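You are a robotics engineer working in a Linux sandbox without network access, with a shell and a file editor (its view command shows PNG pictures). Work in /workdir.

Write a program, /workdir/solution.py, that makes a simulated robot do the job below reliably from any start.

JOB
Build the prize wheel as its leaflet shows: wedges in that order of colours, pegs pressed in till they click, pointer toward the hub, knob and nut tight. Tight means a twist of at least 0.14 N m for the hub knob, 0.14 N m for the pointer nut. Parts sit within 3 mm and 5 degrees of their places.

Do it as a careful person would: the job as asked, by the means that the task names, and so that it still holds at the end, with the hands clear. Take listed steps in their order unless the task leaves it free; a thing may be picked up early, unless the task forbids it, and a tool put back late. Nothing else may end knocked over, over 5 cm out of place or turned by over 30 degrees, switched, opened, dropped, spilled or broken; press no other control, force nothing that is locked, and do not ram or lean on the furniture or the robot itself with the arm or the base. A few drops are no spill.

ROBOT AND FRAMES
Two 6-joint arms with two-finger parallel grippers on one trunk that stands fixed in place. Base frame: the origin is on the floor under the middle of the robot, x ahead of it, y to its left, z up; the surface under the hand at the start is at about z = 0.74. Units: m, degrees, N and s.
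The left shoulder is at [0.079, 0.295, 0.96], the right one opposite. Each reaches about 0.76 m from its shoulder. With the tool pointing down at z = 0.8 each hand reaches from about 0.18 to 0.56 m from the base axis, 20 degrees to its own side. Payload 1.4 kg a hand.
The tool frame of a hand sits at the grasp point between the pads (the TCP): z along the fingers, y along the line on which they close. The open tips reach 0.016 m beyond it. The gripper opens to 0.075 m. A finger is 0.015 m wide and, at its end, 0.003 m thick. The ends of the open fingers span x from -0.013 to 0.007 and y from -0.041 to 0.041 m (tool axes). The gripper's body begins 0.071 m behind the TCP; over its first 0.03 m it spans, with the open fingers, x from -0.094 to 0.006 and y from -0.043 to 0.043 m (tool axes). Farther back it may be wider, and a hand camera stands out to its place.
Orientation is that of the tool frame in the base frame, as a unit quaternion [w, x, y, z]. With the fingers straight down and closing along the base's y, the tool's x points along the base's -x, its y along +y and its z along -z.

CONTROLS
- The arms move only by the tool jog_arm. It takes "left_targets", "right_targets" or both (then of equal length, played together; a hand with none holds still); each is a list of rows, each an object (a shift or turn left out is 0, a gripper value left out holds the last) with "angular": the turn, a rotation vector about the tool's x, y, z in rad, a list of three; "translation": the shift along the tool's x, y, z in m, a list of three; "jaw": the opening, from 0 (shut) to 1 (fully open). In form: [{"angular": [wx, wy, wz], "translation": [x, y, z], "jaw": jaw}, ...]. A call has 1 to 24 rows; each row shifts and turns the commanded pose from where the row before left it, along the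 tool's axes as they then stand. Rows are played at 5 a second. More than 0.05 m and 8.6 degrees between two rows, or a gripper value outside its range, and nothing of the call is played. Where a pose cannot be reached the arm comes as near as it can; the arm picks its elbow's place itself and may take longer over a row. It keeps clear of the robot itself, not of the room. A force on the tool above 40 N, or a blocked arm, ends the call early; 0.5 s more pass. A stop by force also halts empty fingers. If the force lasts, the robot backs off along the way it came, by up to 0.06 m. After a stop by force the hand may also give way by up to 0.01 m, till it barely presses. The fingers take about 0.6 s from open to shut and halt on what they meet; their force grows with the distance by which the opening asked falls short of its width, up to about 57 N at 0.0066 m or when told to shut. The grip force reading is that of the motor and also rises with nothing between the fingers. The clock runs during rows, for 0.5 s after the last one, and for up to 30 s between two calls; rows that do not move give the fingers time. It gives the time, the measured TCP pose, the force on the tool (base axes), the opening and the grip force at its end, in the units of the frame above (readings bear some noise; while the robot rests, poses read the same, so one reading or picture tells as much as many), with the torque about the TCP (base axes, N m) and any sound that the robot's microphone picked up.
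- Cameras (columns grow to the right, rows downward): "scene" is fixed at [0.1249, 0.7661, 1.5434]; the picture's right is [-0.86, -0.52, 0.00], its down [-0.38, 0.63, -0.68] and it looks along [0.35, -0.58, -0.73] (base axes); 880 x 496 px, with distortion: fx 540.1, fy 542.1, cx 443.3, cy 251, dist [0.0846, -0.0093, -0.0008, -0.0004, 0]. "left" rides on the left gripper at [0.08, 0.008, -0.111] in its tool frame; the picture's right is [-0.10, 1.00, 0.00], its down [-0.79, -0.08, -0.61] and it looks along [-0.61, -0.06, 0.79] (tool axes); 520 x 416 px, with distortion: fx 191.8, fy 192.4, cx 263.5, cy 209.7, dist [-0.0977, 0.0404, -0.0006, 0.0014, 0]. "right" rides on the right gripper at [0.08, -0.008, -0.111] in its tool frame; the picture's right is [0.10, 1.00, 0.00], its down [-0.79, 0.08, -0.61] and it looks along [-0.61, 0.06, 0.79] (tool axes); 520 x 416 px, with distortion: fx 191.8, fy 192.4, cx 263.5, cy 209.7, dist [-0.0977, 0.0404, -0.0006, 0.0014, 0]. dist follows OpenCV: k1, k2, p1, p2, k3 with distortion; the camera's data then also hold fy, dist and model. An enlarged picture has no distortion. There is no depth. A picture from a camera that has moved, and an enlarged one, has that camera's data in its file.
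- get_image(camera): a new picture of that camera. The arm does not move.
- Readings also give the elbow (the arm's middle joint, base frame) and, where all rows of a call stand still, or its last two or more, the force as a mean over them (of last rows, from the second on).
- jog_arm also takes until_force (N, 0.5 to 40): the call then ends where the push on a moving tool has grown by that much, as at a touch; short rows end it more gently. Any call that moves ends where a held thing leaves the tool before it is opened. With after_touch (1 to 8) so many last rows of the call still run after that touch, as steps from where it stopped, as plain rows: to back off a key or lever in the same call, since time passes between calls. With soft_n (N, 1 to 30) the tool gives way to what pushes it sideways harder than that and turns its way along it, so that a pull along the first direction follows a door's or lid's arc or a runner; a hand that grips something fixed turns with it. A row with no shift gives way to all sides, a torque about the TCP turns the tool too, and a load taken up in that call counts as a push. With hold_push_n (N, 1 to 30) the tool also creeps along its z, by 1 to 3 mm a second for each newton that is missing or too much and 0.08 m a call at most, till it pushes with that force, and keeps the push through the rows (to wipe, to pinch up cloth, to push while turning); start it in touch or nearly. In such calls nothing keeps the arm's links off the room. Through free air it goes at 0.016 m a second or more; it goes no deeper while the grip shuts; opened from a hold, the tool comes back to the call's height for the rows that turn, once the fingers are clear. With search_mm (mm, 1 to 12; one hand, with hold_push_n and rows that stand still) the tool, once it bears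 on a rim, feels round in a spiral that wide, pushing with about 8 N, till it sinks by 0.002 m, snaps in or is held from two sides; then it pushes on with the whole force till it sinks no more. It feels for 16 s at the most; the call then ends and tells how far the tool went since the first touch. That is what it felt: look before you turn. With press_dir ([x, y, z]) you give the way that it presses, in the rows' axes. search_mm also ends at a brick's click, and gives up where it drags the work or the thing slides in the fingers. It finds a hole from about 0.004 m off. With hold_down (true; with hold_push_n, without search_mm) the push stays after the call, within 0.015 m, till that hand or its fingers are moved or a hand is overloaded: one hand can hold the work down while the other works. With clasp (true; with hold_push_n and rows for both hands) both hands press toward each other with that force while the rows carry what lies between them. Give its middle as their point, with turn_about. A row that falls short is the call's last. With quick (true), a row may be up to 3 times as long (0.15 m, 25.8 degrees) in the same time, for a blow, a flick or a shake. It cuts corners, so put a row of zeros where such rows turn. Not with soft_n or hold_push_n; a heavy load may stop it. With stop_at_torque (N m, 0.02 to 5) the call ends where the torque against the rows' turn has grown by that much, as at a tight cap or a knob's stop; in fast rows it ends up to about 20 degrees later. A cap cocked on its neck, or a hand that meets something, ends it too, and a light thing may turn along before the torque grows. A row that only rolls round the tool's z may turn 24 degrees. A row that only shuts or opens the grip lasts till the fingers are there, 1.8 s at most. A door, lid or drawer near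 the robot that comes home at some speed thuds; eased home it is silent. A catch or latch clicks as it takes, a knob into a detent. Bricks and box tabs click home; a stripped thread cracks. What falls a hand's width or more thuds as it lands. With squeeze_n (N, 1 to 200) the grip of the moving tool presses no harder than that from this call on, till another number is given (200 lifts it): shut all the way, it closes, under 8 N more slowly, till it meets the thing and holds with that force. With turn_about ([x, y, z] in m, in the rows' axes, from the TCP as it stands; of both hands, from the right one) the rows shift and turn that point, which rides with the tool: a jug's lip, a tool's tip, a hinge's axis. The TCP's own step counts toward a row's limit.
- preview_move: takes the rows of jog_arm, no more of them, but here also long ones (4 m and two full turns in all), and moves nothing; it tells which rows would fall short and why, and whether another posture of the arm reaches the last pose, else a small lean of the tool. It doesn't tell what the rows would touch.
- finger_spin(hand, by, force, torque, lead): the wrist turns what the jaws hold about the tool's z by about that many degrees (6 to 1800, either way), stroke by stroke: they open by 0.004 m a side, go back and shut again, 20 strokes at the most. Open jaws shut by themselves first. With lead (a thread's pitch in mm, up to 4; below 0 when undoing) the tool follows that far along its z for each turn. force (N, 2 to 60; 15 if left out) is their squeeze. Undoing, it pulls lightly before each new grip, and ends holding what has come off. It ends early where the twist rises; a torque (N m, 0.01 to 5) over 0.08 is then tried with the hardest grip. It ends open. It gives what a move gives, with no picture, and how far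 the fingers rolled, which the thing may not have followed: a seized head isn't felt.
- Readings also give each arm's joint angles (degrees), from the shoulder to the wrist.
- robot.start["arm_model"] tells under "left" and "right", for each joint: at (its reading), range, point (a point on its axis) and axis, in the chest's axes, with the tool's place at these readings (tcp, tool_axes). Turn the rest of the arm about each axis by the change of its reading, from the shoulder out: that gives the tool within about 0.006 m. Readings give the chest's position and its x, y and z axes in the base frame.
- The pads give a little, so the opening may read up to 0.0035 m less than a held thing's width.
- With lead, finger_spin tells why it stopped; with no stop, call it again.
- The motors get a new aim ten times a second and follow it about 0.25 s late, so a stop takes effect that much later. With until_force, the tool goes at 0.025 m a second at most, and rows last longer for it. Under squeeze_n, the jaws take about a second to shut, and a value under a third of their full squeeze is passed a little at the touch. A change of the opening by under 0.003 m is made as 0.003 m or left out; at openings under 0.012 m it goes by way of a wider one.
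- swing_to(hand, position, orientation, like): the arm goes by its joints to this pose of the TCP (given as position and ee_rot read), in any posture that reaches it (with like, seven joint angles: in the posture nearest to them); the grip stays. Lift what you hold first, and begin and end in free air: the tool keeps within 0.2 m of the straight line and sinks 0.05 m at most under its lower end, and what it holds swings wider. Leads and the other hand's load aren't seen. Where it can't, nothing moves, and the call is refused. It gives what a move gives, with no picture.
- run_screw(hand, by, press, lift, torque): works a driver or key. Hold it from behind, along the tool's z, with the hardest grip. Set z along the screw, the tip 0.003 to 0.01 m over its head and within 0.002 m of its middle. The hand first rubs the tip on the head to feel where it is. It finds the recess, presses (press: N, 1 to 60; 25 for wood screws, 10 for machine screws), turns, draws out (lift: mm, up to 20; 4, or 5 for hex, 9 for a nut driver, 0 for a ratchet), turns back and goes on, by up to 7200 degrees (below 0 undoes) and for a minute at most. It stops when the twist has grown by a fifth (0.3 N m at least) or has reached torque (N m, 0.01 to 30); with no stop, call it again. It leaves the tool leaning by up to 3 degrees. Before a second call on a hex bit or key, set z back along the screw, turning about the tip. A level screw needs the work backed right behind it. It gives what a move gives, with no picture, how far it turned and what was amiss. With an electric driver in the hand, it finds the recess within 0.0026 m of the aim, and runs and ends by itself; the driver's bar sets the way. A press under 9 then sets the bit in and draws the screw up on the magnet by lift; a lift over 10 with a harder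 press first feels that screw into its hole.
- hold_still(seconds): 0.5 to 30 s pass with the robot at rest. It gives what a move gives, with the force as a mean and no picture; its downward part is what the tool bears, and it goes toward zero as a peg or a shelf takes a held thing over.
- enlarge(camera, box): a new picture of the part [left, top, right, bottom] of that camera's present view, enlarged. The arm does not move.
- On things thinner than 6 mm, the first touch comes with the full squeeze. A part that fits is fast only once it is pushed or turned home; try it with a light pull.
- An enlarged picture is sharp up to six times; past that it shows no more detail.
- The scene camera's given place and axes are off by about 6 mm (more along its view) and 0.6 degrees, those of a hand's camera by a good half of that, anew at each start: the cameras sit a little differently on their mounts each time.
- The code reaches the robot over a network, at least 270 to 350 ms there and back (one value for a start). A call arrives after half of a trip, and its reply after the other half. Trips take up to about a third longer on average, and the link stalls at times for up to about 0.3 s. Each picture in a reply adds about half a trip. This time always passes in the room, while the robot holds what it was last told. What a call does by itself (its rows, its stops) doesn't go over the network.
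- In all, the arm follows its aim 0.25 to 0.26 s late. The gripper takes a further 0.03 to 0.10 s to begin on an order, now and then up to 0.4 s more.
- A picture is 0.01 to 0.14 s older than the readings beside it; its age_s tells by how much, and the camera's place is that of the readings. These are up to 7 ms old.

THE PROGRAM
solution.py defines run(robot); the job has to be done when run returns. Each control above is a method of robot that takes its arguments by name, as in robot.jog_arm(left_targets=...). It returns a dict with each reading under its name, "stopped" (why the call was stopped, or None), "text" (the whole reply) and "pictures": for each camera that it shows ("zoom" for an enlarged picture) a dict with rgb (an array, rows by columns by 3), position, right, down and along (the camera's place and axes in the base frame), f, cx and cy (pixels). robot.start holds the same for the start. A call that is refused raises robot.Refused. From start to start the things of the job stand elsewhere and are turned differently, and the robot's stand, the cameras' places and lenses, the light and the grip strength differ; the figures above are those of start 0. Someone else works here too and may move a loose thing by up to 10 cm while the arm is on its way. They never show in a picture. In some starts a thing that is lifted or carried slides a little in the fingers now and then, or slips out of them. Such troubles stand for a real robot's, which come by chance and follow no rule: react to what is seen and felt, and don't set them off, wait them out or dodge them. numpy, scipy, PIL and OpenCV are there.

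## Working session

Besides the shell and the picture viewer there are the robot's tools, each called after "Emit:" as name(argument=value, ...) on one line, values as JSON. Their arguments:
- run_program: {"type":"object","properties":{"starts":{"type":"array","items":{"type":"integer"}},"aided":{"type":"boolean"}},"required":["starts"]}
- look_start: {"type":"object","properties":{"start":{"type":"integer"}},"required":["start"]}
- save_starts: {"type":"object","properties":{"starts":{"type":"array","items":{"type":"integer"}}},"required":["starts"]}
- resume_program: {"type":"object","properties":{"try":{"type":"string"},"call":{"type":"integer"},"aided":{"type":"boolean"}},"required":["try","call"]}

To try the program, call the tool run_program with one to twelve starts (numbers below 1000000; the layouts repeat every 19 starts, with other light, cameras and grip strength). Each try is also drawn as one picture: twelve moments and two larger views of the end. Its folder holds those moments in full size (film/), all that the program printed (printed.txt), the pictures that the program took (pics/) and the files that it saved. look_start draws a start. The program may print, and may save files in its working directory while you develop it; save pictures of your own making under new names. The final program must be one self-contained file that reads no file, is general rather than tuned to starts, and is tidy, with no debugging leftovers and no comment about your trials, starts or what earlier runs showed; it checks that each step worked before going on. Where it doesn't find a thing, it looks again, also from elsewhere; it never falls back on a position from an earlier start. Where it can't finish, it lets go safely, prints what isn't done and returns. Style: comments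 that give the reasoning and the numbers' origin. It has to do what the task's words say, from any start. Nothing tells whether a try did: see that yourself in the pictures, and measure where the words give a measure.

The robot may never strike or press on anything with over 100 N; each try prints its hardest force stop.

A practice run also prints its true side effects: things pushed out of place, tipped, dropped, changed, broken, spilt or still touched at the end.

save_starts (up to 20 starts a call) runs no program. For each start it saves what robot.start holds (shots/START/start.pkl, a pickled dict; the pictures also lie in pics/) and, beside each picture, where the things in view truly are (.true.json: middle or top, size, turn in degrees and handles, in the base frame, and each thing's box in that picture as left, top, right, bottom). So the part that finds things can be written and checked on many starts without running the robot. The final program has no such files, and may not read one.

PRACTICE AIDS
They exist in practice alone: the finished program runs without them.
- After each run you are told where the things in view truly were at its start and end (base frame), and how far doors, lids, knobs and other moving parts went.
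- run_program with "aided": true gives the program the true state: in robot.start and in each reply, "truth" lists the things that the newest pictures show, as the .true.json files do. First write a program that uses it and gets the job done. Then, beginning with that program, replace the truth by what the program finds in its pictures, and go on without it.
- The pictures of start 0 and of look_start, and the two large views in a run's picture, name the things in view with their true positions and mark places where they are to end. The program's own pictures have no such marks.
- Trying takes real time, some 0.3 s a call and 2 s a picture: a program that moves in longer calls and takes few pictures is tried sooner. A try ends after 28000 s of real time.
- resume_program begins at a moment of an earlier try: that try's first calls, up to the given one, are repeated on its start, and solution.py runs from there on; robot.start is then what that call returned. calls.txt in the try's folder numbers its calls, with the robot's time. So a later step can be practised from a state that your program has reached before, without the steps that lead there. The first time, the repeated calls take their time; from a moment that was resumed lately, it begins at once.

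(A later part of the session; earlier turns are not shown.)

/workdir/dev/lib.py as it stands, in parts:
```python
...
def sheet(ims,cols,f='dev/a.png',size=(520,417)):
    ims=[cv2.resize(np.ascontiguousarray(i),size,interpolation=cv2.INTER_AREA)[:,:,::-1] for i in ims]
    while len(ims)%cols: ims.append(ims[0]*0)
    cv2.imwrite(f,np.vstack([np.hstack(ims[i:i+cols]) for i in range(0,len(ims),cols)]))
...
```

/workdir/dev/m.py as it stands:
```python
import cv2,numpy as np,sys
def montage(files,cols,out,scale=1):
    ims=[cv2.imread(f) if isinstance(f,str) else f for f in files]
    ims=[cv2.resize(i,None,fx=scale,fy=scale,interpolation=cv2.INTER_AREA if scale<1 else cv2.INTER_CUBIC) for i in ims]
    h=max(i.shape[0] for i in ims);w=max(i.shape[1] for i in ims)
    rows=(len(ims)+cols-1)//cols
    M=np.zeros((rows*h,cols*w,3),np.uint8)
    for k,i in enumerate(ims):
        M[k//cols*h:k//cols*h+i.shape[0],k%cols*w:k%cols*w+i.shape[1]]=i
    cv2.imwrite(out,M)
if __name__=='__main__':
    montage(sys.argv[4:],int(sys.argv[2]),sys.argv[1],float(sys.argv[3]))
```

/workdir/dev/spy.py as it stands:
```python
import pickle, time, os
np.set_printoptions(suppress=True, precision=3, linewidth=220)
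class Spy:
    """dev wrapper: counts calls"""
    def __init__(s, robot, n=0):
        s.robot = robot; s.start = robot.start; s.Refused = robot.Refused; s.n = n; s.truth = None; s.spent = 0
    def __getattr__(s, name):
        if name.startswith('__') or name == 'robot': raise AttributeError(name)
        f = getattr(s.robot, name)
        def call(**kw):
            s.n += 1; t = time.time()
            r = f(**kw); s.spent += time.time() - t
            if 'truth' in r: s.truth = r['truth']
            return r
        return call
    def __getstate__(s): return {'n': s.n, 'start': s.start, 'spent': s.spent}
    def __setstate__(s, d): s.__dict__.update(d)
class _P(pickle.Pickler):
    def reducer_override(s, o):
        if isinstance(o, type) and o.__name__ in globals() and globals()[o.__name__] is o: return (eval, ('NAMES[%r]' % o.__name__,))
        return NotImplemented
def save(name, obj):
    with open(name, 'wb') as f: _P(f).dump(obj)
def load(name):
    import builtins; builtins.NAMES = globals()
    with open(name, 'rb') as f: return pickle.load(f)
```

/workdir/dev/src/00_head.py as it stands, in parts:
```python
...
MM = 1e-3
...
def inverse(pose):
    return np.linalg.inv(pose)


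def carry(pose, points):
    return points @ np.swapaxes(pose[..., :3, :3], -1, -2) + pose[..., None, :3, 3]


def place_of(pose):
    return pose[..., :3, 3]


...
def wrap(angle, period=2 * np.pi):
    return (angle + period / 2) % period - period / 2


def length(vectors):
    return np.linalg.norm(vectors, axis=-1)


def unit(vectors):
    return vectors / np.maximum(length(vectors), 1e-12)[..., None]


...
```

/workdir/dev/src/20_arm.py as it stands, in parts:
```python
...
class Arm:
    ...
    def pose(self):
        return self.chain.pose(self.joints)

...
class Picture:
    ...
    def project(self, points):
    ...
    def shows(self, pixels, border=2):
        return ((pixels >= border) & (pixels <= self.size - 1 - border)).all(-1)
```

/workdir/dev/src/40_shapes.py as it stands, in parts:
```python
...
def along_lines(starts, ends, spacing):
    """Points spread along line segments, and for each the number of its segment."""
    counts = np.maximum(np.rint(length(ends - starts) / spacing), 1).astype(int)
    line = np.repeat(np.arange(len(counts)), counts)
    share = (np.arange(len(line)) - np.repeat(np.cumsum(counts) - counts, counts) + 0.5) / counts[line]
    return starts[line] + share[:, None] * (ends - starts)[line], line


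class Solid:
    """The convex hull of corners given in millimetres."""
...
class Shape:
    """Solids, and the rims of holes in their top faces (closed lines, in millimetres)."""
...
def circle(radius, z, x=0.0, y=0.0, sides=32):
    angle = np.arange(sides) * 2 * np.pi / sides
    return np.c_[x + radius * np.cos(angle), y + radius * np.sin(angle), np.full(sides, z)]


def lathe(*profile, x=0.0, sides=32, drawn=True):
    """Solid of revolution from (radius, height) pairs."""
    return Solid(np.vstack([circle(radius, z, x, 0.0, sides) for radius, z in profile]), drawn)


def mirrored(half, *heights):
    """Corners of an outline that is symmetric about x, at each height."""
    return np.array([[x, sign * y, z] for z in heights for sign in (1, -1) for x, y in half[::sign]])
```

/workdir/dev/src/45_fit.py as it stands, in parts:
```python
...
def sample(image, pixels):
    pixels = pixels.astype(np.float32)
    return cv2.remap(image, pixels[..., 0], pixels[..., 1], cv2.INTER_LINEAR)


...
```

```bash
cd /workdir/dev && cat src/30_calib.py src/40_shapes.py src/42_parts.py src/45_fit.py
```

```text
# ---------------------------------------------------------------------------------------------
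# Self-calibration: the joint zeros are off by a degree or so, and the room itself is the target
# ---------------------------------------------------------------------------------------------

def feature_tracks(pictures):
    """Spots seen in three or more pictures, as arrays of picture, spot and undistorted place."""
    sift = cv2.SIFT_create(1800, contrastThreshold=0.015)
    pixels, flats, looks = [], [], []
    for picture in pictures:
        spots, look = sift.detectAndCompute(cv2.cvtColor(picture.rgb, cv2.COLOR_RGB2GRAY), None)
        pixels.append(np.array([spot.pt for spot in spots]) - 0.25)    # SIFT's upsampling offset
        flats.append(picture.undistort(pixels[-1]))
        looks.append(np.sqrt(look / look.sum(1, keepdims=True)))
    first = np.cumsum([0] + [len(flat) for flat in flats])
    links = []
    for i, j in itertools.combinations(range(len(pictures)), 2):
        likeness = looks[i] @ looks[j].T
        best, rows = likeness.argmax(1), np.arange(len(likeness))
        mutual, nearest = likeness.argmax(0)[best] == rows, 1 - likeness[rows, best]
        likeness[rows, best] = 0
        # Lowe's ratio test; a spot that stays put in the picture lies on the hand itself.
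        good = mutual & (nearest < 0.6 * (1 - likeness.max(1))) & (length(pixels[i] - pixels[j][best]) > 4)
        a, b = rows[good], best[good]
        if len(a) >= 20:
            _, fits = cv2.findEssentialMat(flats[i][a], flats[j][b], np.eye(3), cv2.RANSAC, 0.99,
                                           1 / pictures[i].focal[0], 40)
            if fits is not None and fits.sum() >= 20:
                links.append(np.c_[first[i] + a, first[j] + b][fits[:, 0] > 0])
    graph = scipy.sparse.coo_matrix((np.ones(sum(map(len, links))), np.vstack(links).T), (first[-1],) * 2)
    spot = scipy.sparse.csgraph.connected_components(graph, directed=False)[1]
    view = np.repeat(np.arange(len(pictures)), np.diff(first))
    views = np.bincount(np.unique(np.c_[spot, view], axis=0)[:, 0])
    keep = ((views >= 3) & (views == np.bincount(spot)))[spot]
    return view[keep], np.unique(spot[keep], return_inverse=True)[1], np.vstack(flats)[keep]


def calibrate(arms, pictures):
    """Bundle adjustment with the arms' flaws as unknowns. Returns the median misfit in pixels.

    Each spot is a direction and an inverse distance from the first camera that saw it, which also
    suits spots across the room. Each picture has a little joint error of its own besides.
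    """
    view, spot, seen = feature_tracks(pictures)
    count, flaw_count, focal = len(pictures), len(FLAW_SPREAD), pictures[0].focal[0]
    spread = np.r_[np.tile(FLAW_SPREAD, 2), np.tile(0.02 * DEG + 0.4 * BACKLASH, count)]
    unknowns = np.zeros(len(spread))

    def place_cameras(values):
        for arm, flaws in zip(arms, values[:2 * flaw_count].reshape(2, -1)):
            arm.flaws = flaws
        for picture, extra in zip(pictures, values[2 * flaw_count:].reshape(-1, 6)):
            picture.locate(extra)
        return np.array([picture.pose for picture in pictures])

    # The flaws are small, so how they move the cameras is worked out once.
    poses, effect = place_cameras(unknowns), np.zeros((count, 6, len(spread)))
    for k, picture in enumerate(pictures):
        effect[k, :, 2 * flaw_count + 6 * k:][:, :6] = picture.arm.chain.jacobian(picture.joints,
                                                                                 place_of(poses[k]))
    for k in range(2 * flaw_count):
        moved = place_cameras(1e-4 * np.eye(len(spread))[k])
        effect[:, :, k] = [difference(a, b) / 1e-4 for a, b in zip(moved, poses)]
    effect = effect.reshape(6 * count, -1)

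    rays = np.einsum("nij,nj->ni", poses[view, :3, :3], unit(np.c_[seen, np.ones(len(seen))]))
    first = np.unique(spot, return_index=True)[1]
    anchor, direction = place_of(poses)[view[first]], rays[first]
    trials = np.linspace(0.1, 7, 60)
    baseline = anchor[spot] - place_of(poses)[view]
    nearness = trials[np.argmin([np.bincount(spot, np.minimum(length(
        unit(direction[spot] + trial * baseline) - rays), 0.3)) for trial in trials], axis=0)]

    def blocks(values, columns, total):
        return scipy.sparse.bsr_matrix((values, columns, np.arange(len(values) + 1)),
                                       shape=(values.shape[1] * len(values), values.shape[2] * total))

    for round_ in range(30):
        poses = place_cameras(unknowns)
        to_camera = np.swapaxes(poses[view, :3, :3], 1, 2)
        baseline = anchor[spot] - place_of(poses)[view]
        sight = direction[spot] + nearness[spot, None] * baseline
        local = np.einsum("nij,nj->ni", to_camera, sight)
        depth = np.maximum(local[:, 2:], 0.05)
        misfit = (local[:, :2] / depth - seen) * focal
        scale = max(0.5, 10 * 0.8 ** round_)      # outliers are shed step by step
        weight = 1 / (0.6 * scale * np.sqrt(1 + (length(misfit) / scale) ** 2))
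        slope = np.concatenate([np.tile(np.eye(2), (len(seen), 1, 1)), -(local[:, :2] / depth)[..., None]], 2)
        slope = slope * (focal * weight[:, None] / depth)[..., None] @ to_camera
        across = unit(np.cross(direction, [0.3, 0.5, 0.8]))
        tangents = np.stack([across, np.cross(direction, across)], 2)
        by_camera = blocks(np.concatenate([slope @ cross_matrix(sight), -slope * nearness[spot, None, None]], 2),
                           view, count).tocsr()
        by_spot = slope @ np.concatenate([tangents[spot], baseline[..., None]], 2)
        normal = np.tile(np.eye(3), (len(first), 1, 1))
        np.add.at(normal, spot, np.swapaxes(by_spot, 1, 2) @ by_spot)
        loose = blocks(np.linalg.inv(normal), np.arange(len(first)), len(first)).tocsr()
        by_spot = blocks(by_spot, spot, len(first)).tocsr()
        residual, both = (misfit * weight[:, None]).ravel(), by_camera.T @ by_spot
        reduced = (by_camera.T @ by_camera - both @ loose @ both.T).toarray()
        pull = by_camera.T @ residual - both @ (loose @ (by_spot.T @ residual))
        step = -np.linalg.solve(effect.T @ reduced @ effect + np.diag(spread ** -2.0),
                                effect.T @ pull + unknowns / spread ** 2)
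        spot_step = -(loose @ (by_spot.T @ residual + both.T @ (effect @ step))).reshape(-1, 3)
        unknowns = unknowns + step
        direction = unit(direction + np.einsum("nij,nj->ni", tangents, spot_step[:, :2]))
        nearness = np.clip(nearness + np.clip(spot_step[:, 2], -1, 1), 0, 10)
    place_cameras(unknowns)
    return np.median(length(misfit))
# ---------------------------------------------------------------------------------------------
# Shapes, as unions of convex solids. They serve both for seeing and for keeping clear.
# ---------------------------------------------------------------------------------------------

def along_lines(starts, ends, spacing):
    """Points spread along line segments, and for each the number of its segment."""
    counts = np.maximum(np.rint(length(ends - starts) / spacing), 1).astype(int)
    line = np.repeat(np.arange(len(counts)), counts)
    share = (np.arange(len(line)) - np.repeat(np.cumsum(counts) - counts, counts) + 0.5) / counts[line]
    return starts[line] + share[:, None] * (ends - starts)[line], line


class Solid:
    """The convex hull of corners given in millimetres."""

    def __init__(self, corners, drawn=True):
        hull = ConvexHull(np.asarray(corners, float) * MM)
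        self.corners, self.drawn = hull.points[hull.vertices], drawn
        self.planes = hull.equations[np.unique(hull.equations.round(5), axis=0, return_index=True)[1]]
        face, corner = np.nonzero(hull.neighbors > np.arange(len(hull.simplices))[:, None])
        ends = hull.points[hull.simplices[face[:, None], (corner[:, None] + [1, 2]) % 3]]
        normals = hull.equations[np.c_[face, hull.neighbors[face, corner]], :3]
        bent = (normals[:, 0] * normals[:, 1]).sum(1) < 1 - 1e-6
        self.edges = np.concatenate([ends, normals], 1)[bent]    # start, end, two face normals

    def distance(self, points):
        """Negative inside; outside it errs on the small side."""
        return (points @ self.planes[:, :3].T + self.planes[:, 3]).max(-1)

    def hides(self, points, eye, margin):
        """Whether the solid, grown by margin, lies between each point and the eye."""
        outside = points @ self.planes[:, :3].T + self.planes[:, 3] - margin
        rate = (eye - points) @ self.planes[:, :3].T
        crossing = -outside / np.where(np.abs(rate) < 1e-12, 1e-12, rate)
        enters = np.where(rate < 0, crossing, 0).max(1, initial=0)
        return enters < np.where(rate >= 0, crossing, 1).min(1, initial=1)


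class Shape:
    """Solids, and the rims of holes in their top faces (closed lines, in millimetres)."""

    def __init__(self, solids, rims=()):
        self.solids = solids
        self.corners = np.vstack([solid.corners for solid in solids])
        self.size = length(np.ptp(self.corners, axis=0))
        self.rims = [np.asarray(rim, float) * MM for rim in rims]

    def outline(self):
        """Points on every line that may show: place, direction, normals of the two faces, length."""
        lines = [solid.edges for solid in self.solids if solid.drawn]
        owner = np.repeat([k for k, solid in enumerate(self.solids) if solid.drawn], list(map(len, lines)))
        for rim in self.rims:
            ends = np.stack([rim, np.roll(rim, 1, axis=0)], 1)
            lines.append(np.concatenate([ends, np.tile([UP, [0, 0, 0]], (len(rim), 1, 1))], 1))
        lines = np.vstack(lines)
        owner = np.r_[owner, np.full(len(lines) - len(owner), -1)]
        points, line = along_lines(lines[:, 0], lines[:, 1], np.clip(self.size / 70, 0.7 * MM, 2 * MM))
        keep = np.ones(len(points), bool)
        for k, solid in enumerate(self.solids):    # seams within the union do not show
            keep &= (solid.distance(points) > 0.05 * MM) | (owner[line] == k) | (owner[line] < 0)
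        line = line[keep]
        return points[keep], unit(lines[line, 1] - lines[line, 0]), lines[line, 2:]

    def visible_outline(self, eye):
        """Points and directions of the silhouette and of the sharp edges, for an eye in own axes."""
        points, directions, normals = self.outline
        facing = np.einsum("nkj,nj->nk", normals, unit(eye - points))
        sharp = (normals[:, 0] * normals[:, 1]).sum(1) < np.cos(55 * DEG)
        keep = (facing.max(1) > 0) & (sharp | (facing.min(1) < 0))
        points, directions = points[keep], directions[keep]
        keep = ~self.hides(points, eye, -0.1 * MM)
        return points[keep], directions[keep]

    def hides(self, points, eye, margin):
        return np.any([solid.hides(points, eye, margin) for solid in self.solids], axis=0)

    def distance(self, points):
        return np.min([solid.distance(points) for solid in self.solids], axis=0)


def circle(radius, z, x=0.0, y=0.0, sides=32):
    angle = np.arange(sides) * 2 * np.pi / sides
    return np.c_[x + radius * np.cos(angle), y + radius * np.sin(angle), np.full(sides, z)]


def lathe(*profile, x=0.0, sides=32, drawn=True):
    """Solid of revolution from (radius, height) pairs."""
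    return Solid(np.vstack([circle(radius, z, x, 0.0, sides) for radius, z in profile]), drawn)


def mirrored(half, *heights):
    """Corners of an outline that is symmetric about x, at each height."""
    return np.array([[x, sign * y, z] for z in heights for sign in (1, -1) for x, y in half[::sign]])
# The parts, measured in enlarged pictures. Each has its origin under the middle of its hole.
def ring(radius, bore, height):
    return Shape([lathe((radius, 0), (radius, height), sides=48)], [circle(bore, height)])


def sixfold(corners):
    return [carry(turn(2, k * 60 * DEG), np.asarray(corners, float)) for k in range(6)]


BEARING = ring(16, 5.45, 12)
COLLAR = ring(12, 5.45, 10)
POST = ring(10.5, 6.05, 60)
DISC = Shape([lathe((80, 0), (80, 12), sides=96), lathe((14, 12), (14, 32))],
             [circle(5.3, 32)] + sixfold(circle(4.3, 12, x=62)))
WEDGE = Shape([Solid(mirrored([(-32, 15.3), (8.1, 38.4), (13.6, 26), (16.9, 13.2), (18, 0)], 0, 12))],
              [circle(4.8, 12)])
PEG = Shape([lathe((2.6, 0), (4, 2.6), (4, 22)), lathe((7, 21), (7, 34), (6.6, 35.5), (5.5, 36.6), (4, 37))])
POINTER = Shape([Solid(mirrored([(-50, 0), (-22, 14)], 0, 10)), Solid(mirrored([(-23, 8.1), (10, 8.1)], 0, 10))],
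                [mirrored([(-4.4, 4.4), (4.4, 4.4)], 10)])
# ---------------------------------------------------------------------------------------------
# Fitting a shape to the edges in a picture
# ---------------------------------------------------------------------------------------------

EDGE_DIRECTIONS = 8
Sighting = collections.namedtuple("Sighting", "pose information quality")


def gradients(picture):
    """Slopes along columns and rows of each colour; the root evens out dark and bright parts."""
    tone = cv2.GaussianBlur(np.sqrt(picture.rgb.astype(np.float32) + 8), (0, 0), 0.9)
    return [cv2.Sobel(tone, cv2.CV_32F, 1 - k, k, scale=1 / 8) for k in (0, 1)]


def edge_strength(across, along):
    """From 0 to 1; slopes count only as far as they run across the line."""
    slope = np.maximum(length(across) - length(along), 0)
    return slope ** 2 / (slope ** 2 + 0.12 ** 2)


def sample(image, pixels):
    pixels = pixels.astype(np.float32)
    return cv2.remap(image, pixels[..., 0], pixels[..., 1], cv2.INTER_LINEAR)


def drawn_lines(picture, shape, pose, screens):
    """Where the shape's lines fall in the picture, their normals there, and how they move with it.

    screens are the (shape, pose) pairs that may stand in the way.
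    """
    eye = place_of(picture.pose)
    points, directions = shape.visible_outline(carry(inverse(pose), eye[None])[0])
    points, directions = carry(pose, points), directions @ pose[:3, :3].T
    keep = picture.shows(picture.project(points), 4)
    for other, other_pose in screens:
        back = inverse(other_pose)
        keep[keep] = ~other.hides(carry(back, points[keep]), carry(back, eye[None])[0], 0.3 * MM)
    points, directions = points[keep], directions[keep]
    pixels = picture.project(points)
    slope = np.stack([picture.project(points + 1e-5 * axis) - pixels for axis in np.eye(3)], -1) / 1e-5
    normals = unit(np.einsum("nij,nj->ni", slope, directions))[:, ::-1] * [1, -1]
    motion = np.concatenate([-slope @ cross_matrix(points - place_of(pose)), slope], -1)
    return pixels, normals, motion


def rough_matches(slopes, pixels, normals, motion, root, scale):
    """The few best of many poses drawn from the prior, as steps from its middle."""
    draws = np.random.default_rng(0).uniform(-2.5, 2.5, (3000, 6)) * np.linspace(0.3, 1, 3000)[:, None] ** 0.3
    steps = draws @ root.T
    some = slice(None, None, len(pixels) // 200 + 1)
    moved = pixels[some] + np.einsum("nij,kj->kni", motion[some], steps)
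    blur = np.clip(0.12 * np.std(moved - pixels[some]), 0.15 * MM * scale, 6)
    direction = np.rint(np.arctan2(normals[some, 1], normals[some, 0]) / np.pi * EDGE_DIRECTIONS)
    score = np.zeros(len(steps))
    for k in range(EDGE_DIRECTIONS):
        lines = direction % EDGE_DIRECTIONS == k
        if lines.any():
            c, s = np.float32([np.cos(k * np.pi / EDGE_DIRECTIONS), np.sin(k * np.pi / EDGE_DIRECTIONS)])
            strength = edge_strength(c * slopes[0] + s * slopes[1], c * slopes[1] - s * slopes[0])
            score += sample(cv2.GaussianBlur(strength, (0, 0), blur), moved[:, lines]).sum(1)
    best = []
    for _ in range(3):
        best.append(score.argmax())
        score[length(moved - moved[best[-1]]).mean(1) < 3 * blur] = -1
    return steps[best], blur


def edges_near(slopes, pixels, normals, reach):
    """Offsets and strengths of the edges along each normal; the strength is 0 but at a peak."""
    offsets = np.arange(-reach, reach + 1.0)
    gx, gy = (sample(slope, pixels[:, None] + offsets[:, None] * normals[:, None]) for slope in slopes)
    c, s = normals.T[:, :, None, None]
    across = c * gx + s * gy
    size, strength = length(across), edge_strength(across, c * gy - s * gx)[:, 1:-1]
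    before, here, after = size[:, :-2], size[:, 1:-1], size[:, 2:]
    peak = (here > before) & (here >= after)
    fine = 0.5 * (after - before) / np.maximum(2 * here - before - after, 1e-9)
    # Beside a strong edge, a faint one is mostly its shadow.
    share = here / np.maximum(cv2.dilate(here, np.ones((1, 9))), 1e-9)
    return offsets[1:-1] + fine * peak, strength * peak * share


def observe(picture, shape, pose, spread, screens=()):
    """Fits the shape near pose, which is uncertain by the covariance spread (turn, then shift).

    Returns the best pose, what the picture tells about it (an inverse covariance), and the share
    of the shape's visible lines that found an edge.
    """
    slopes = gradients(picture)
    scale = picture.focal[0] / length(place_of(pose) - place_of(picture.pose))    # pixels per metre
    sharpness = max(0.2 * MM * scale, 0.7)
    pixels, normals, motion = drawn_lines(picture, shape, pose, screens)
    best = Sighting(pose, np.zeros((6, 6)), 0.0)
    if len(pixels) < 20:
        return best
    starts, blur = rough_matches(slopes, pixels, normals, motion, np.linalg.cholesky(spread), scale)
    for step in starts:
        for width in np.geomspace(sharpness + 1.5 * blur, sharpness, 3):
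            pixels, normals, motion = drawn_lines(picture, shape, nudged(pose, step), screens)
            if len(pixels) < 20:
                break
            offsets, strength = edges_near(slopes, pixels, normals, int(4 * width) + 2)
            rows, change = np.einsum("ni,nij->nj", normals, motion), np.zeros(6)
            for _ in range(5):
                pull = strength * np.exp(-0.5 * ((offsets - (rows @ change)[:, None]) / width) ** 2)
                found = pull.sum(1)
                # The errors of neighbouring points go together: all count as some thirty.
                weight = found / (found + 0.2) * min(30 / len(found), 1) / sharpness ** 2
                information = rows.T @ (rows * weight[:, None])
                target = rows.T @ (weight * (pull * offsets).sum(1) / np.maximum(found, 1e-9))
                change = np.linalg.solve(information + inverse(spread), target - np.linalg.solve(spread, step))
            step = step + change
        else:
            quality = np.minimum(found, 1).mean()
            if quality > best.quality:
                best = Sighting(nudged(pose, step), information, quality)
    return best
```

View /workdir/start0/pics/000_scene.png

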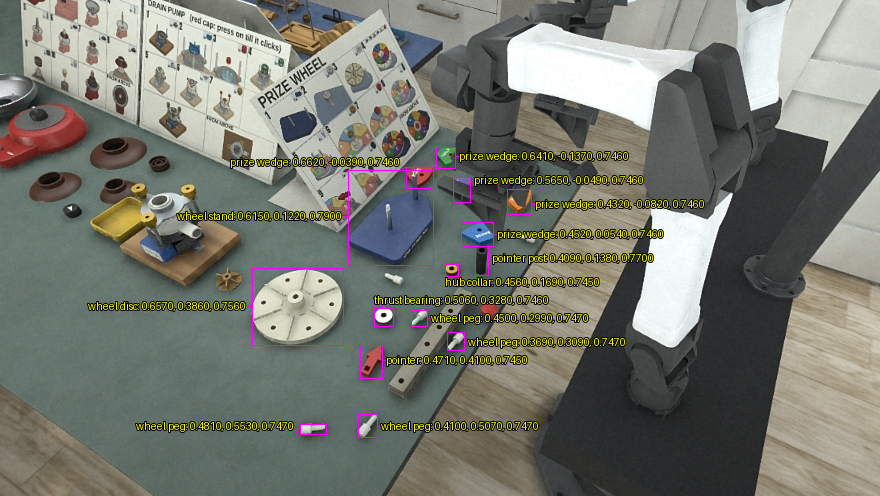

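```bash
cd /workdir && cat > dev/t3.py <<'E'
exec(open('dev/lib.py').read())
r,arms,P=load('runs/014_start9/survey.pkl')
sheet([p.rgb for p in P[:12]],4,size=(480,384))
print(r.start.keys())
print(open('shots/9/pics/000_scene.true.json').read()[:1500] if os.path.exists('shots/9/pics/000_scene.true.json') else os.listdir('shots/9/pics'))
E
python3 dev/t3.py; ls runs/014_start9 shots/9 shots/9/pics; cat dev/geo.py
```

```text
dict_keys(['stopped', 'text', 't', 'left_position', 'left_ee_rot', 'left_contact_force', 'left_moment', 'left_finger_gap', 'left_grasp_force', 'left_joint angles', 'left_elbow', 'right_position', 'right_ee_rot', 'right_contact_force', 'right_moment', 'right_finger_gap', 'right_grasp_force', 'right_joint angles', 'right_elbow', 'chest position', 'chest axes', 'pictures', 'arm_model'])
{"time_s": 0.0, "things": [{"name": "wheel stand", "centre": [0.64, -0.081, 0.79], "size": [0.192, 0.124, 0.1], "yaw": -90.0, "tilt": 0, "foot_top_z": [0.74, 0.84], "box": [459, 209, 550, 307]}, {"name": "thrust bearing", "centre": [0.737, -0.155, 0.746], "size": [0.032, 0.032, 0.012], "yaw": 175.0, "tilt": 0, "foot_top_z": [0.74, 0.752], "box": [565, 272, 585, 291]}, {"name": "wheel disc", "centre": [0.691, 0.161, 0.756], "size": [0.16, 0.16, 0.032], "yaw": 62.0, "tilt": 0, "foot_top_z": [0.74, 0.772], "box": [449, 129, 530, 191]}, {"name": "prize wedge", "centre": [0.666, -0.261, 0.746], "size": [0.05, 0.077, 0.012], "yaw": -170.0, "tilt": 0, "foot_top_z": [0.74, 0.752], "box": [540, 327, 581, 369]}, {"name": "prize wedge", "centre": [0.474, -0.348, 0.746], "size": [0.05, 0.077, 0.012], "yaw": 4.0, "tilt": 0, "foot_top_z": [0.74, 0.752], "box": [444, 400, 484, 451]}, {"name": "prize wedge", "centre": [0.583, -0.374, 0.746], "size": [0.05, 0.077, 0.012], "yaw": 165.0, "tilt":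 0, "foot_top_z": [0.74, 0.752], "box": [523, 398, 560, 452]}, {"name": "prize wedge", "centre": [0.489, -0.23, 0.746], "size": [0.05, 0.077, 0.012], "yaw": 58.0, "tilt": 0, "foot_top_z": [0.74, 0.752], "box": [429, 338, 476, 374]}, {"name": "prize wedge", "centre": [0.677, -0.386, 0.746], "size": [0.05, 0.077, 0.012], "yaw": 179.0, "tilt": 0, "foot_top_z": [0.74, 0.752], "box": [582, 392, 624, 444]}, {"name": "prize wedge", "centre": [0.581, -0.258, 0.746], "size": [0.05, 0.077, 0.012], "yaw": -179.0, "
runs/014_start9:
calls.txt
film
film.png
pics
printed.txt
solution.py
survey.pkl

shots/9:
pics
start.pkl

shots/9/pics:
000_left.json
000_left.png
000_left.true.json
000_right.json
000_right.png
000_right.true.json
000_scene.json
000_scene.png
000_scene.true.json
exec(open('dev/lib.py').read())
r,arms,o=load('runs/013_start1/geo.pkl')
def rot60(c,k): return carry(turn(2,k*60*DEG),np.array(c,float))
M={
'peg':(dict(rs=4,rt=3,ch=2,L=20,rh=7,re=2.5),lambda rs,rt,ch,L,rh,re:Shape([lathe((rt,0),(rs,ch),(rs,L+1)),lathe((rh,L),(rh,37-re),(rh-.134*re,37-re/2),(rh-re/2,37-.134*re),(rh-re,37))]),
   upright((0.406,0.247,0.747),175*DEG)@turn(1,90*DEG)@shift(z=-0.0185)),
'pointer':(dict(tip=-50,nk=-23,w=14,b=8,h=4.3,hx=0),lambda tip,nk,w,b,h,hx:Shape([Solid(mirrored([(tip,0),(nk,w)],0,10)),Solid(mirrored([(nk-1,b),(tip+60,b)],0,10))],[mirrored([(hx-h,h),(hx+h,h)],10)]),
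   upright((0.429,0.139,0.74),-164*DEG)@shift(0.030)),
'bearing':(dict(h=12,b=5.3,c=.6),lambda h,b,c:Shape([lathe((16,0),(16,h-c),(16-c,h),sides=48)],[circle(b,h),circle(16-c,h,sides=48)]),upright((0.293,0.041,0.74))),
'collar':(dict(h=10,b=5.3,c=.6),lambda h,b,c:Shape([lathe((12,0),(12,h-c),(12-c,h),sides=48)],[circle(b,h),circle(12-c,h,sides=48)]),upright((0.343,-0.191,0.74))),
'post':(dict(r=10.5,b=6.3),lambda r,b:Shape([lathe((r,0),(r,60))],[circle(b,60)]),upright((0.377,-0.067,0.74))),
'wedge':(dict(a=15.3,cx=69.5,hr=61.5,b=4.8,h=12,R=80),lambda a,cx,hr,b,h,R:Shape([Solid(mirrored([(30,a),(cx,38.3)]+[(R*np.cos(t*DEG),R*np.sin(t*DEG)) for t in(19,9.5,0)],0,h))],[circle(b,h,hr)]),upright((0.429,-0.255,0.74),-175*DEG)@shift(-0.044)),
'disc':(dict(h=12,rh=14,H=32,b=5.3,hr=62,pb=4.3),lambda h,rh,H,b,hr,pb:Shape([lathe((80,0),(80,h),sides=96),lathe((rh,h),(rh,H))],[circle(b,H)]+[rot60(circle(pb,h,hr),k) for k in range(6)]),upright((0.584,0.201,0.737),154*DEG)),
}
def shapefit(name,pics,M=M,prior=sd(.5,4,3,2),n=3):
    par,make,pose=M[name];keys=list(par);x=np.array([par[k] for k in keys],float)
    poses=[pose]*len(pics)
    for it in range(n):
        S=make(*x);sg=[observe(p,S,T,prior if it==0 else sd(.3,1,.5,.5)) for p,T in zip(pics,poses)];poses=[s.pose for s in sg]
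        Sk=[make(*(x+.1*e)) for e in np.eye(len(x))];A=[];B=[]
        for i,(p,T) in enumerate(zip(pics,poses)):
            px,nm,mo=drawn_lines(p,S,T,());off,st=edges_near(gradients(p),px,nm,10)
            w=st*np.exp(-.5*(off/(3 if it<n-1 else 1.5))**2);j=w.argmax(1);d=off[np.arange(len(j)),j];w=np.sqrt(w.max(1))
            row=np.zeros((len(px),len(x)+6*len(pics)));row[:,len(x)+6*i:][:,:6]=np.einsum('ni,nij->nj',nm,mo)
            from scipy.spatial import cKDTree
            for k,S2 in enumerate(Sk):
                p2,n2,_=drawn_lines(p,S2,T,());dd,jj=cKDTree(np.c_[p2,3*np.abs(n2)]).query(np.c_[px,3*np.abs(nm)])
                row[:,k]=np.clip(((p2[jj]-px)*n2[jj]).sum(1)*np.sign((n2[jj]*nm).sum(1)),-1.2,1.2)/.1
            A.append(row*w[:,None]);B.append(d*w)
        A=np.vstack(A);B=np.concatenate(B);reg=np.r_[[3]*len(x),np.tile(np.r_[[3/(.3*DEG)]*2,1/DEG,[.3/MM]*3],len(pics))]
        dx=np.linalg.solve(A.T@A+np.diag(reg**2),A.T@B);x=x+dx[:len(x)];poses=[nudged(T,s) for T,s in zip(poses,dx[len(x):].reshape(-1,6))]
    print(name,dict(zip(keys,x.round(2).tolist())),[round(s.quality,2) for s in sg]);print('    ',np.array([place_of(T) for T in poses]).ravel()*1e3)
    return [overlay(p,[(make(*x),T)]) for p,T in zip(pics,poses)]
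if __name__=='__main__':
    I=[]
    for k in M:
        t=time.time();I+=shapefit(k,o[k],n=5)[:3];print(time.time()-t)
    sheet(I[:20],4)
```

View /workdir/dev/a.png

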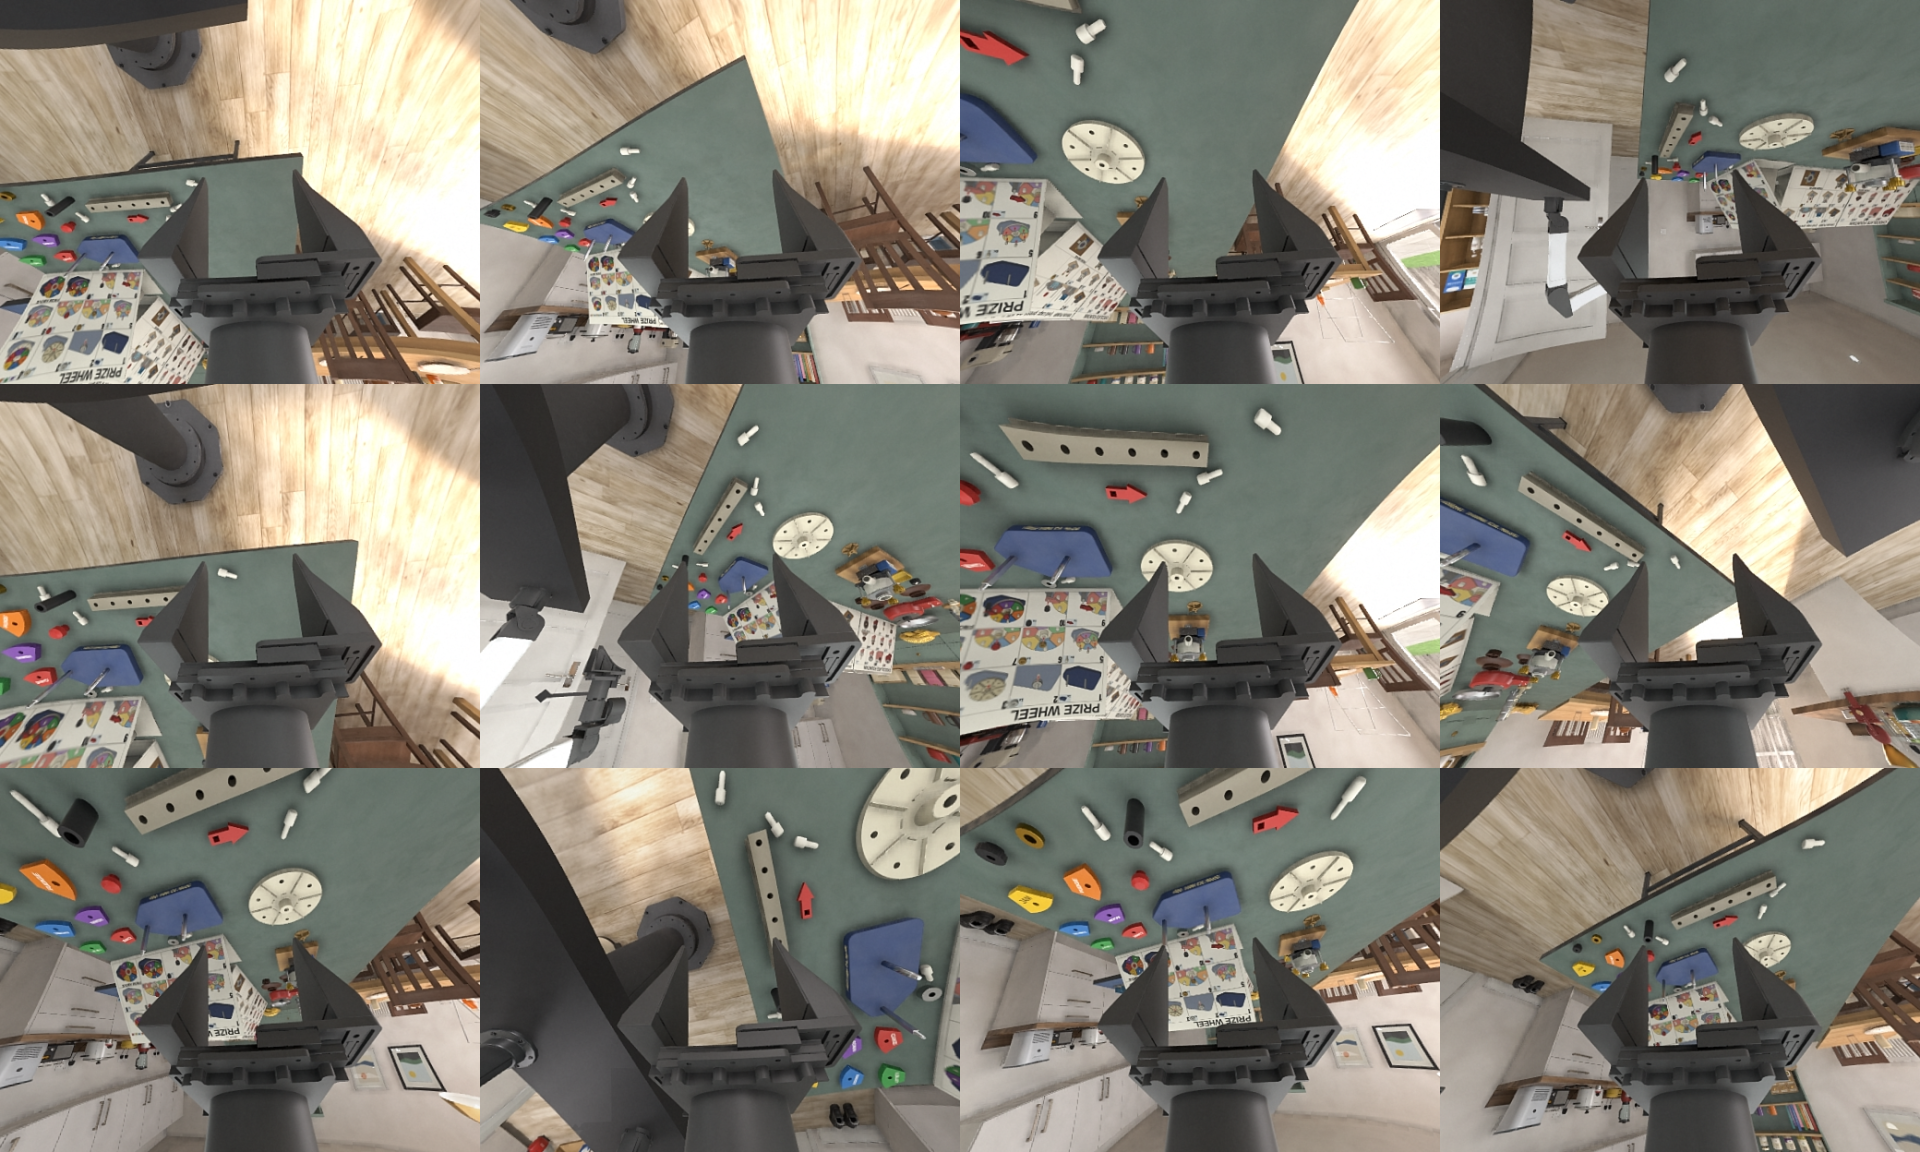

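```bash
cd /workdir && cat >> dev/src/42_parts.py <<'E'
KNOB = Shape([lathe((9, 0), (9, 14)), lathe((15.2, 13), (15.2, 23.3), (9.1, 28.5), sides=10)],
             [circle(9.1, 28.5, sides=10), circle(15.2, 23.3, sides=10)])
NUT = Shape([lathe((7, 0), (7, 8)), lathe((10.5, 7), (10.5, 19.5))], [circle(3.2, 19.5)])

# The stand has its origin under the axle and its x toward the square rod.
ROD_X = 102.5
STAND_PLATE = np.array([(-70, 48), (-68.1, 55), (-63, 60.1), (-56, 62), (65.1, 62), (69.7, 61.2), (73.8, 58.9),
                        (116.8, 24.5), (120.6, 19.6), (122, 13.6)])
STAND = Shape([Solid(np.vstack([mirrored(STAND_PLATE, 2.5, 18.5),
                                mirrored(STAND_PLATE * [0.984, 0.976] + [0.4, 0], 20)])),
               lathe((5, 20), (5, 73.5), (4.1, 74.5), sides=24), lathe((3.8, 73.5), (3.8, 82.5), (3, 84.5), sides=24),
               Solid(np.vstack([mirrored([(ROD_X - 4, 4), (ROD_X + 4, 4)], 20, 86.7),
                                mirrored([(ROD_X - 3, 3), (ROD_X + 3, 3)], 88.5)])),
               lathe((2.8, 87.5), (2.8, 98.5), (2, 100), x=ROD_X, sides=24)],
              [mirrored(STAND_PLATE * [0.995, 0.993] + [0.1, 0], 19.5)])


def box(x, y, z):
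    return Solid(list(itertools.product(x, y, z)))


@functools.lru_cache(maxsize=None)
def hand_shape(gap_mm):
    """The hand in tool axes, measured in the other hand's pictures. The fingers come first."""
    # Sections of a finger: z, x of its slanting edge, thickness.
    sections = [(16, -4.5, 3), (-10, -29, 7.7), (-36, -54, 17.5), (-48, -72, 23), (-66, -72, 25)]
    fingers = [Solid([(x, sign * (gap_mm / 2 + y), z) for z, edge, thick in pair
                      for x in (edge, 7.5) for y in (-0.5, thick - 0.5)])
               for pair in zip(sections, sections[1:]) for sign in (1, -1)]
    rest = [box((-98, -70), (-gap_mm / 2 - 25, gap_mm / 2 + 25), (-50, -66)), box((-100, 8), (-47, 47), (-64, -110)),
            lathe((30, -92), (30, -205), x=-44, sides=12), box((-140, -44), (-32, 32), (-135, -200)),
            box((72, 102), (-22, 22), (-103, -134)), box((8, 75), (-12, 12), (-112, -134))]
    return Shape(fingers + rest)
E
cat > dev/t3.py <<'E'
exec(open('dev/lib.py').read())
print(np.round(np.array([[-70,62],[70,62],[122,20.3]])))
__name__='x'
def rounded(poly,r,n=4):
    out=[];P=np.array(poly,float);full=np.vstack([P,P[::-1]*[1,-1]])
    for i in range(len(P)):
        a,b,c=full[i-1],full[i],full[i+1];u,v=unit(a-b),unit(c-b);h=np.arccos(u@v)/2;m=b+unit(u+v)*r/np.sin(h)
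        p,q=b+u*r/np.tan(h)-m,b+v*r/np.tan(h)-m;a0=np.arctan2(p[1],p[0]);a1=a0+wrap(np.arctan2(q[1],q[0])-a0)
        out+=[m+r*np.array([np.cos(t),np.sin(t)]) for t in np.linspace(a0,a1,n)]
    return out
print(np.round(rounded([(-70,62),(70,62),(122,20.3)],14,3),1))
I=[]
for s in (9,16):
  r,arms,P=load(f'runs/014_start{s}/survey.pkl')
  for p in (P[2],P[19]):
    H=hand_shape(75)
    im=p.rgb.copy()
    for so in H.solids:
        c=carry(p.tool,so.corners);l=carry(inverse(p.pose),c)
        if l[:,2].min()<0.02: continue
        pts=along_lines(so.edges[:,0],so.edges[:,1],.002)[0]
        for u,v in p.project(carry(p.tool,pts)): cv2.circle(im,(int(u),int(v)),0,(0,255,0),-1)
    I.append(im)
sheet(I,2,size=(780,624))
E
python3 dev/t3.py
```

```text
[[-70.  62.]
 [ 70.  62.]
 [122.  20.]]
[[-70.   48. ]
 [-65.9  57.9]
 [-56.   62. ]
 [ 65.1  62. ]
 [ 69.7  61.2]
 [ 73.8  58.9]
 [116.8  24.5]
 [120.6  19.6]
 [122.   13.6]]
```

View /workdir/dev/a.png

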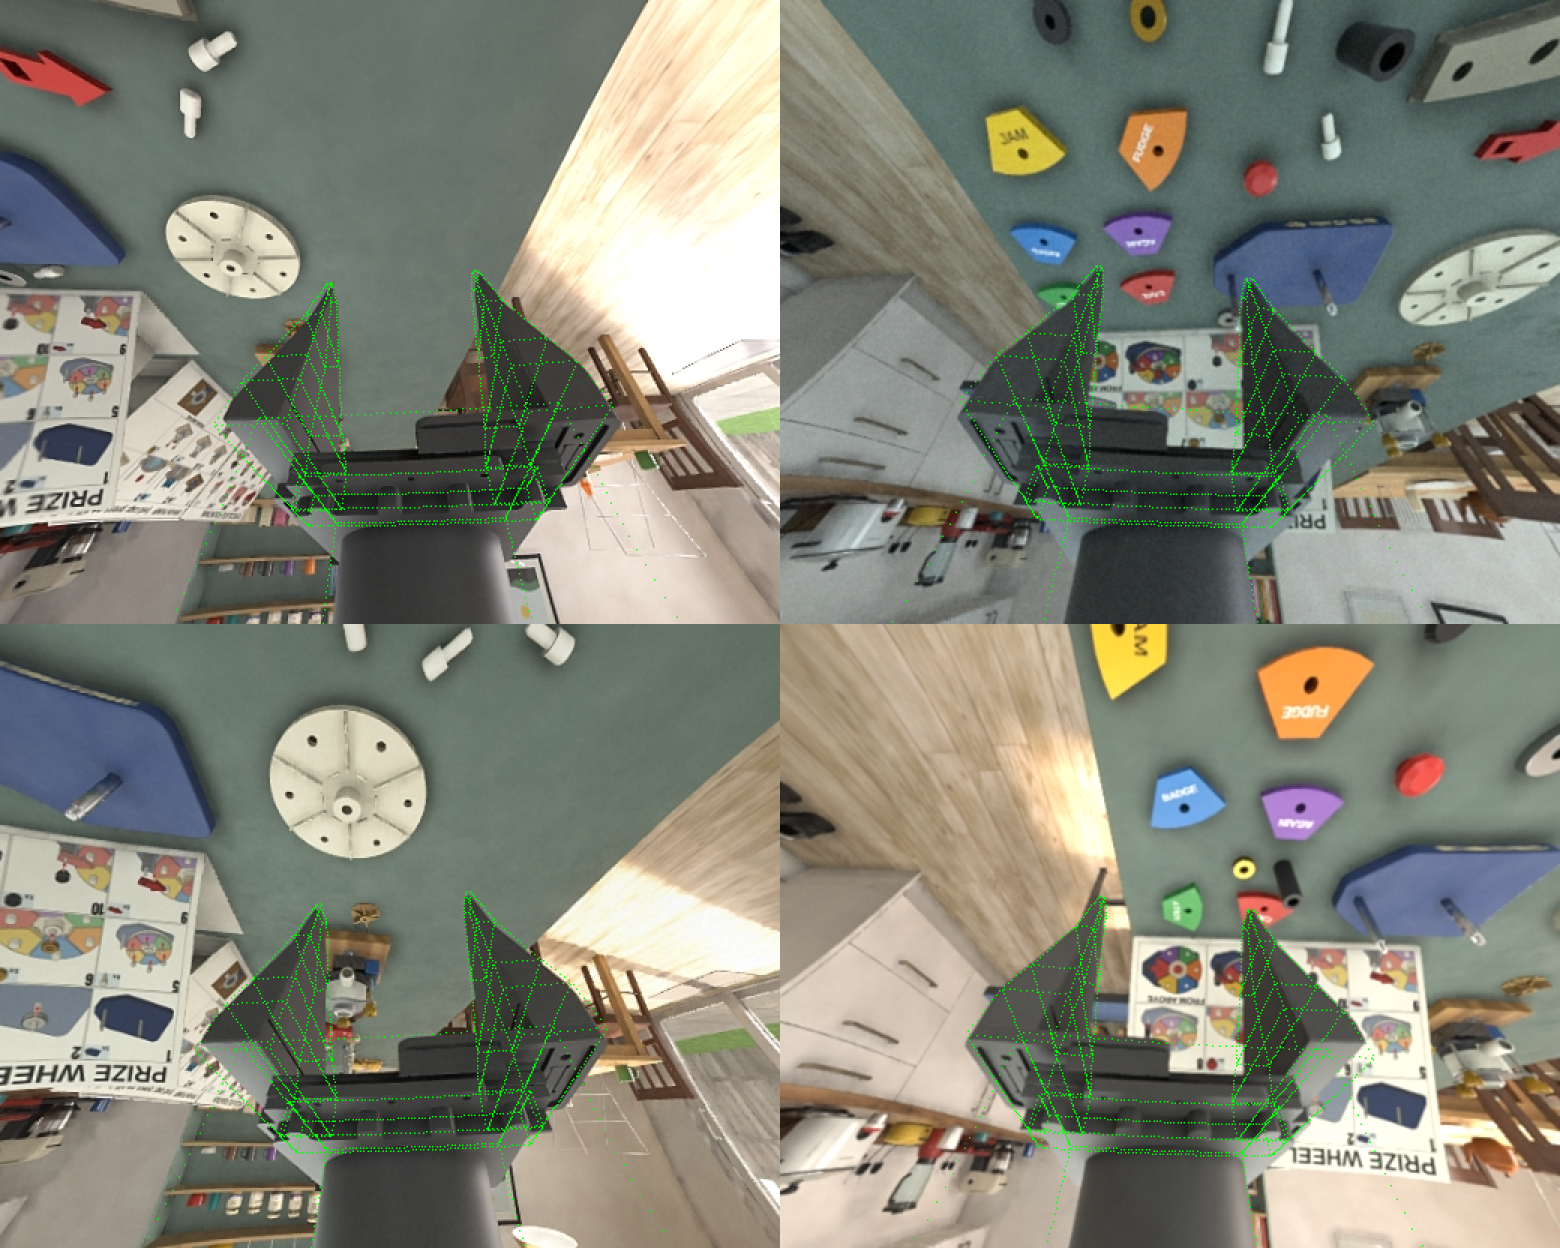

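```bash
cd /workdir && cat > dev/t3.py <<'E'
exec(open('dev/lib.py').read())
CELL=1.5*MM
XS,YS=np.arange(0.22,0.88,CELL),np.arange(-0.50,0.70,CELL)
def cover(p,shape,pose,solids=None):
    m=np.zeros(p.rgb.shape[:2],np.uint8)
    for so in solids or shape.solids:
        cv2.fillConvexPoly(m,cv2.convexHull(np.clip(p.project(carry(pose,so.corners)),-9999,9999).round().astype(np.int32)),1)
    return m
def ortho(P,z):
    G=np.stack(np.broadcast_arrays(XS[:,None],YS[None],z),-1).astype(np.float32);C=[];W=[]
    for p in P:
        px=p.project(G);H=hand_shape(75)
        free=1-cv2.dilate(cover(p,H,p.tool,H.solids[:-2]),np.ones((7,7)))
        d=G-place_of(p.pose);depth=d@p.pose[:3,2]
        ok=p.shows(px)&(sample(free,px)>0)&(depth>0.02)
        w=ok*(np.abs(d[...,2])/length(d))**3/length(d)**2
        C.append(sample(p.rgb,px));W.append(w)
    return np.array(C),np.array(W)
I=[]
for s in (9,16):
  r,arms,P=load(f'runs/014_start{s}/survey.pkl')
  t=time.time();C,W=ortho(P,0.748);print(time.time()-t)
  out=np.zeros(C.shape[1:],np.uint8)
  for c in range(3):
    o=np.argsort(C[...,c],0);cw=np.cumsum(np.take_along_axis(W,o,0),0);k=(cw<cw[-1]/2).sum(0)
    out[...,c]=np.take_along_axis(np.take_along_axis(C[...,c],o,0),k[None],0)[0]*(cw[-1]>0)
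  print(time.time()-t)
  I+=[out[::-1,::-1],np.repeat(((W>0.15*W.max(0)).sum(0)*20).clip(0,255).astype(np.uint8)[::-1,::-1,None],3,2)]
sheet(I,2,size=I[0].shape[1::-1])
E
python3 dev/t3.py
```

```text
1.0100877285003662
2.1103689670562744
0.8627252578735352
1.715322494506836
```

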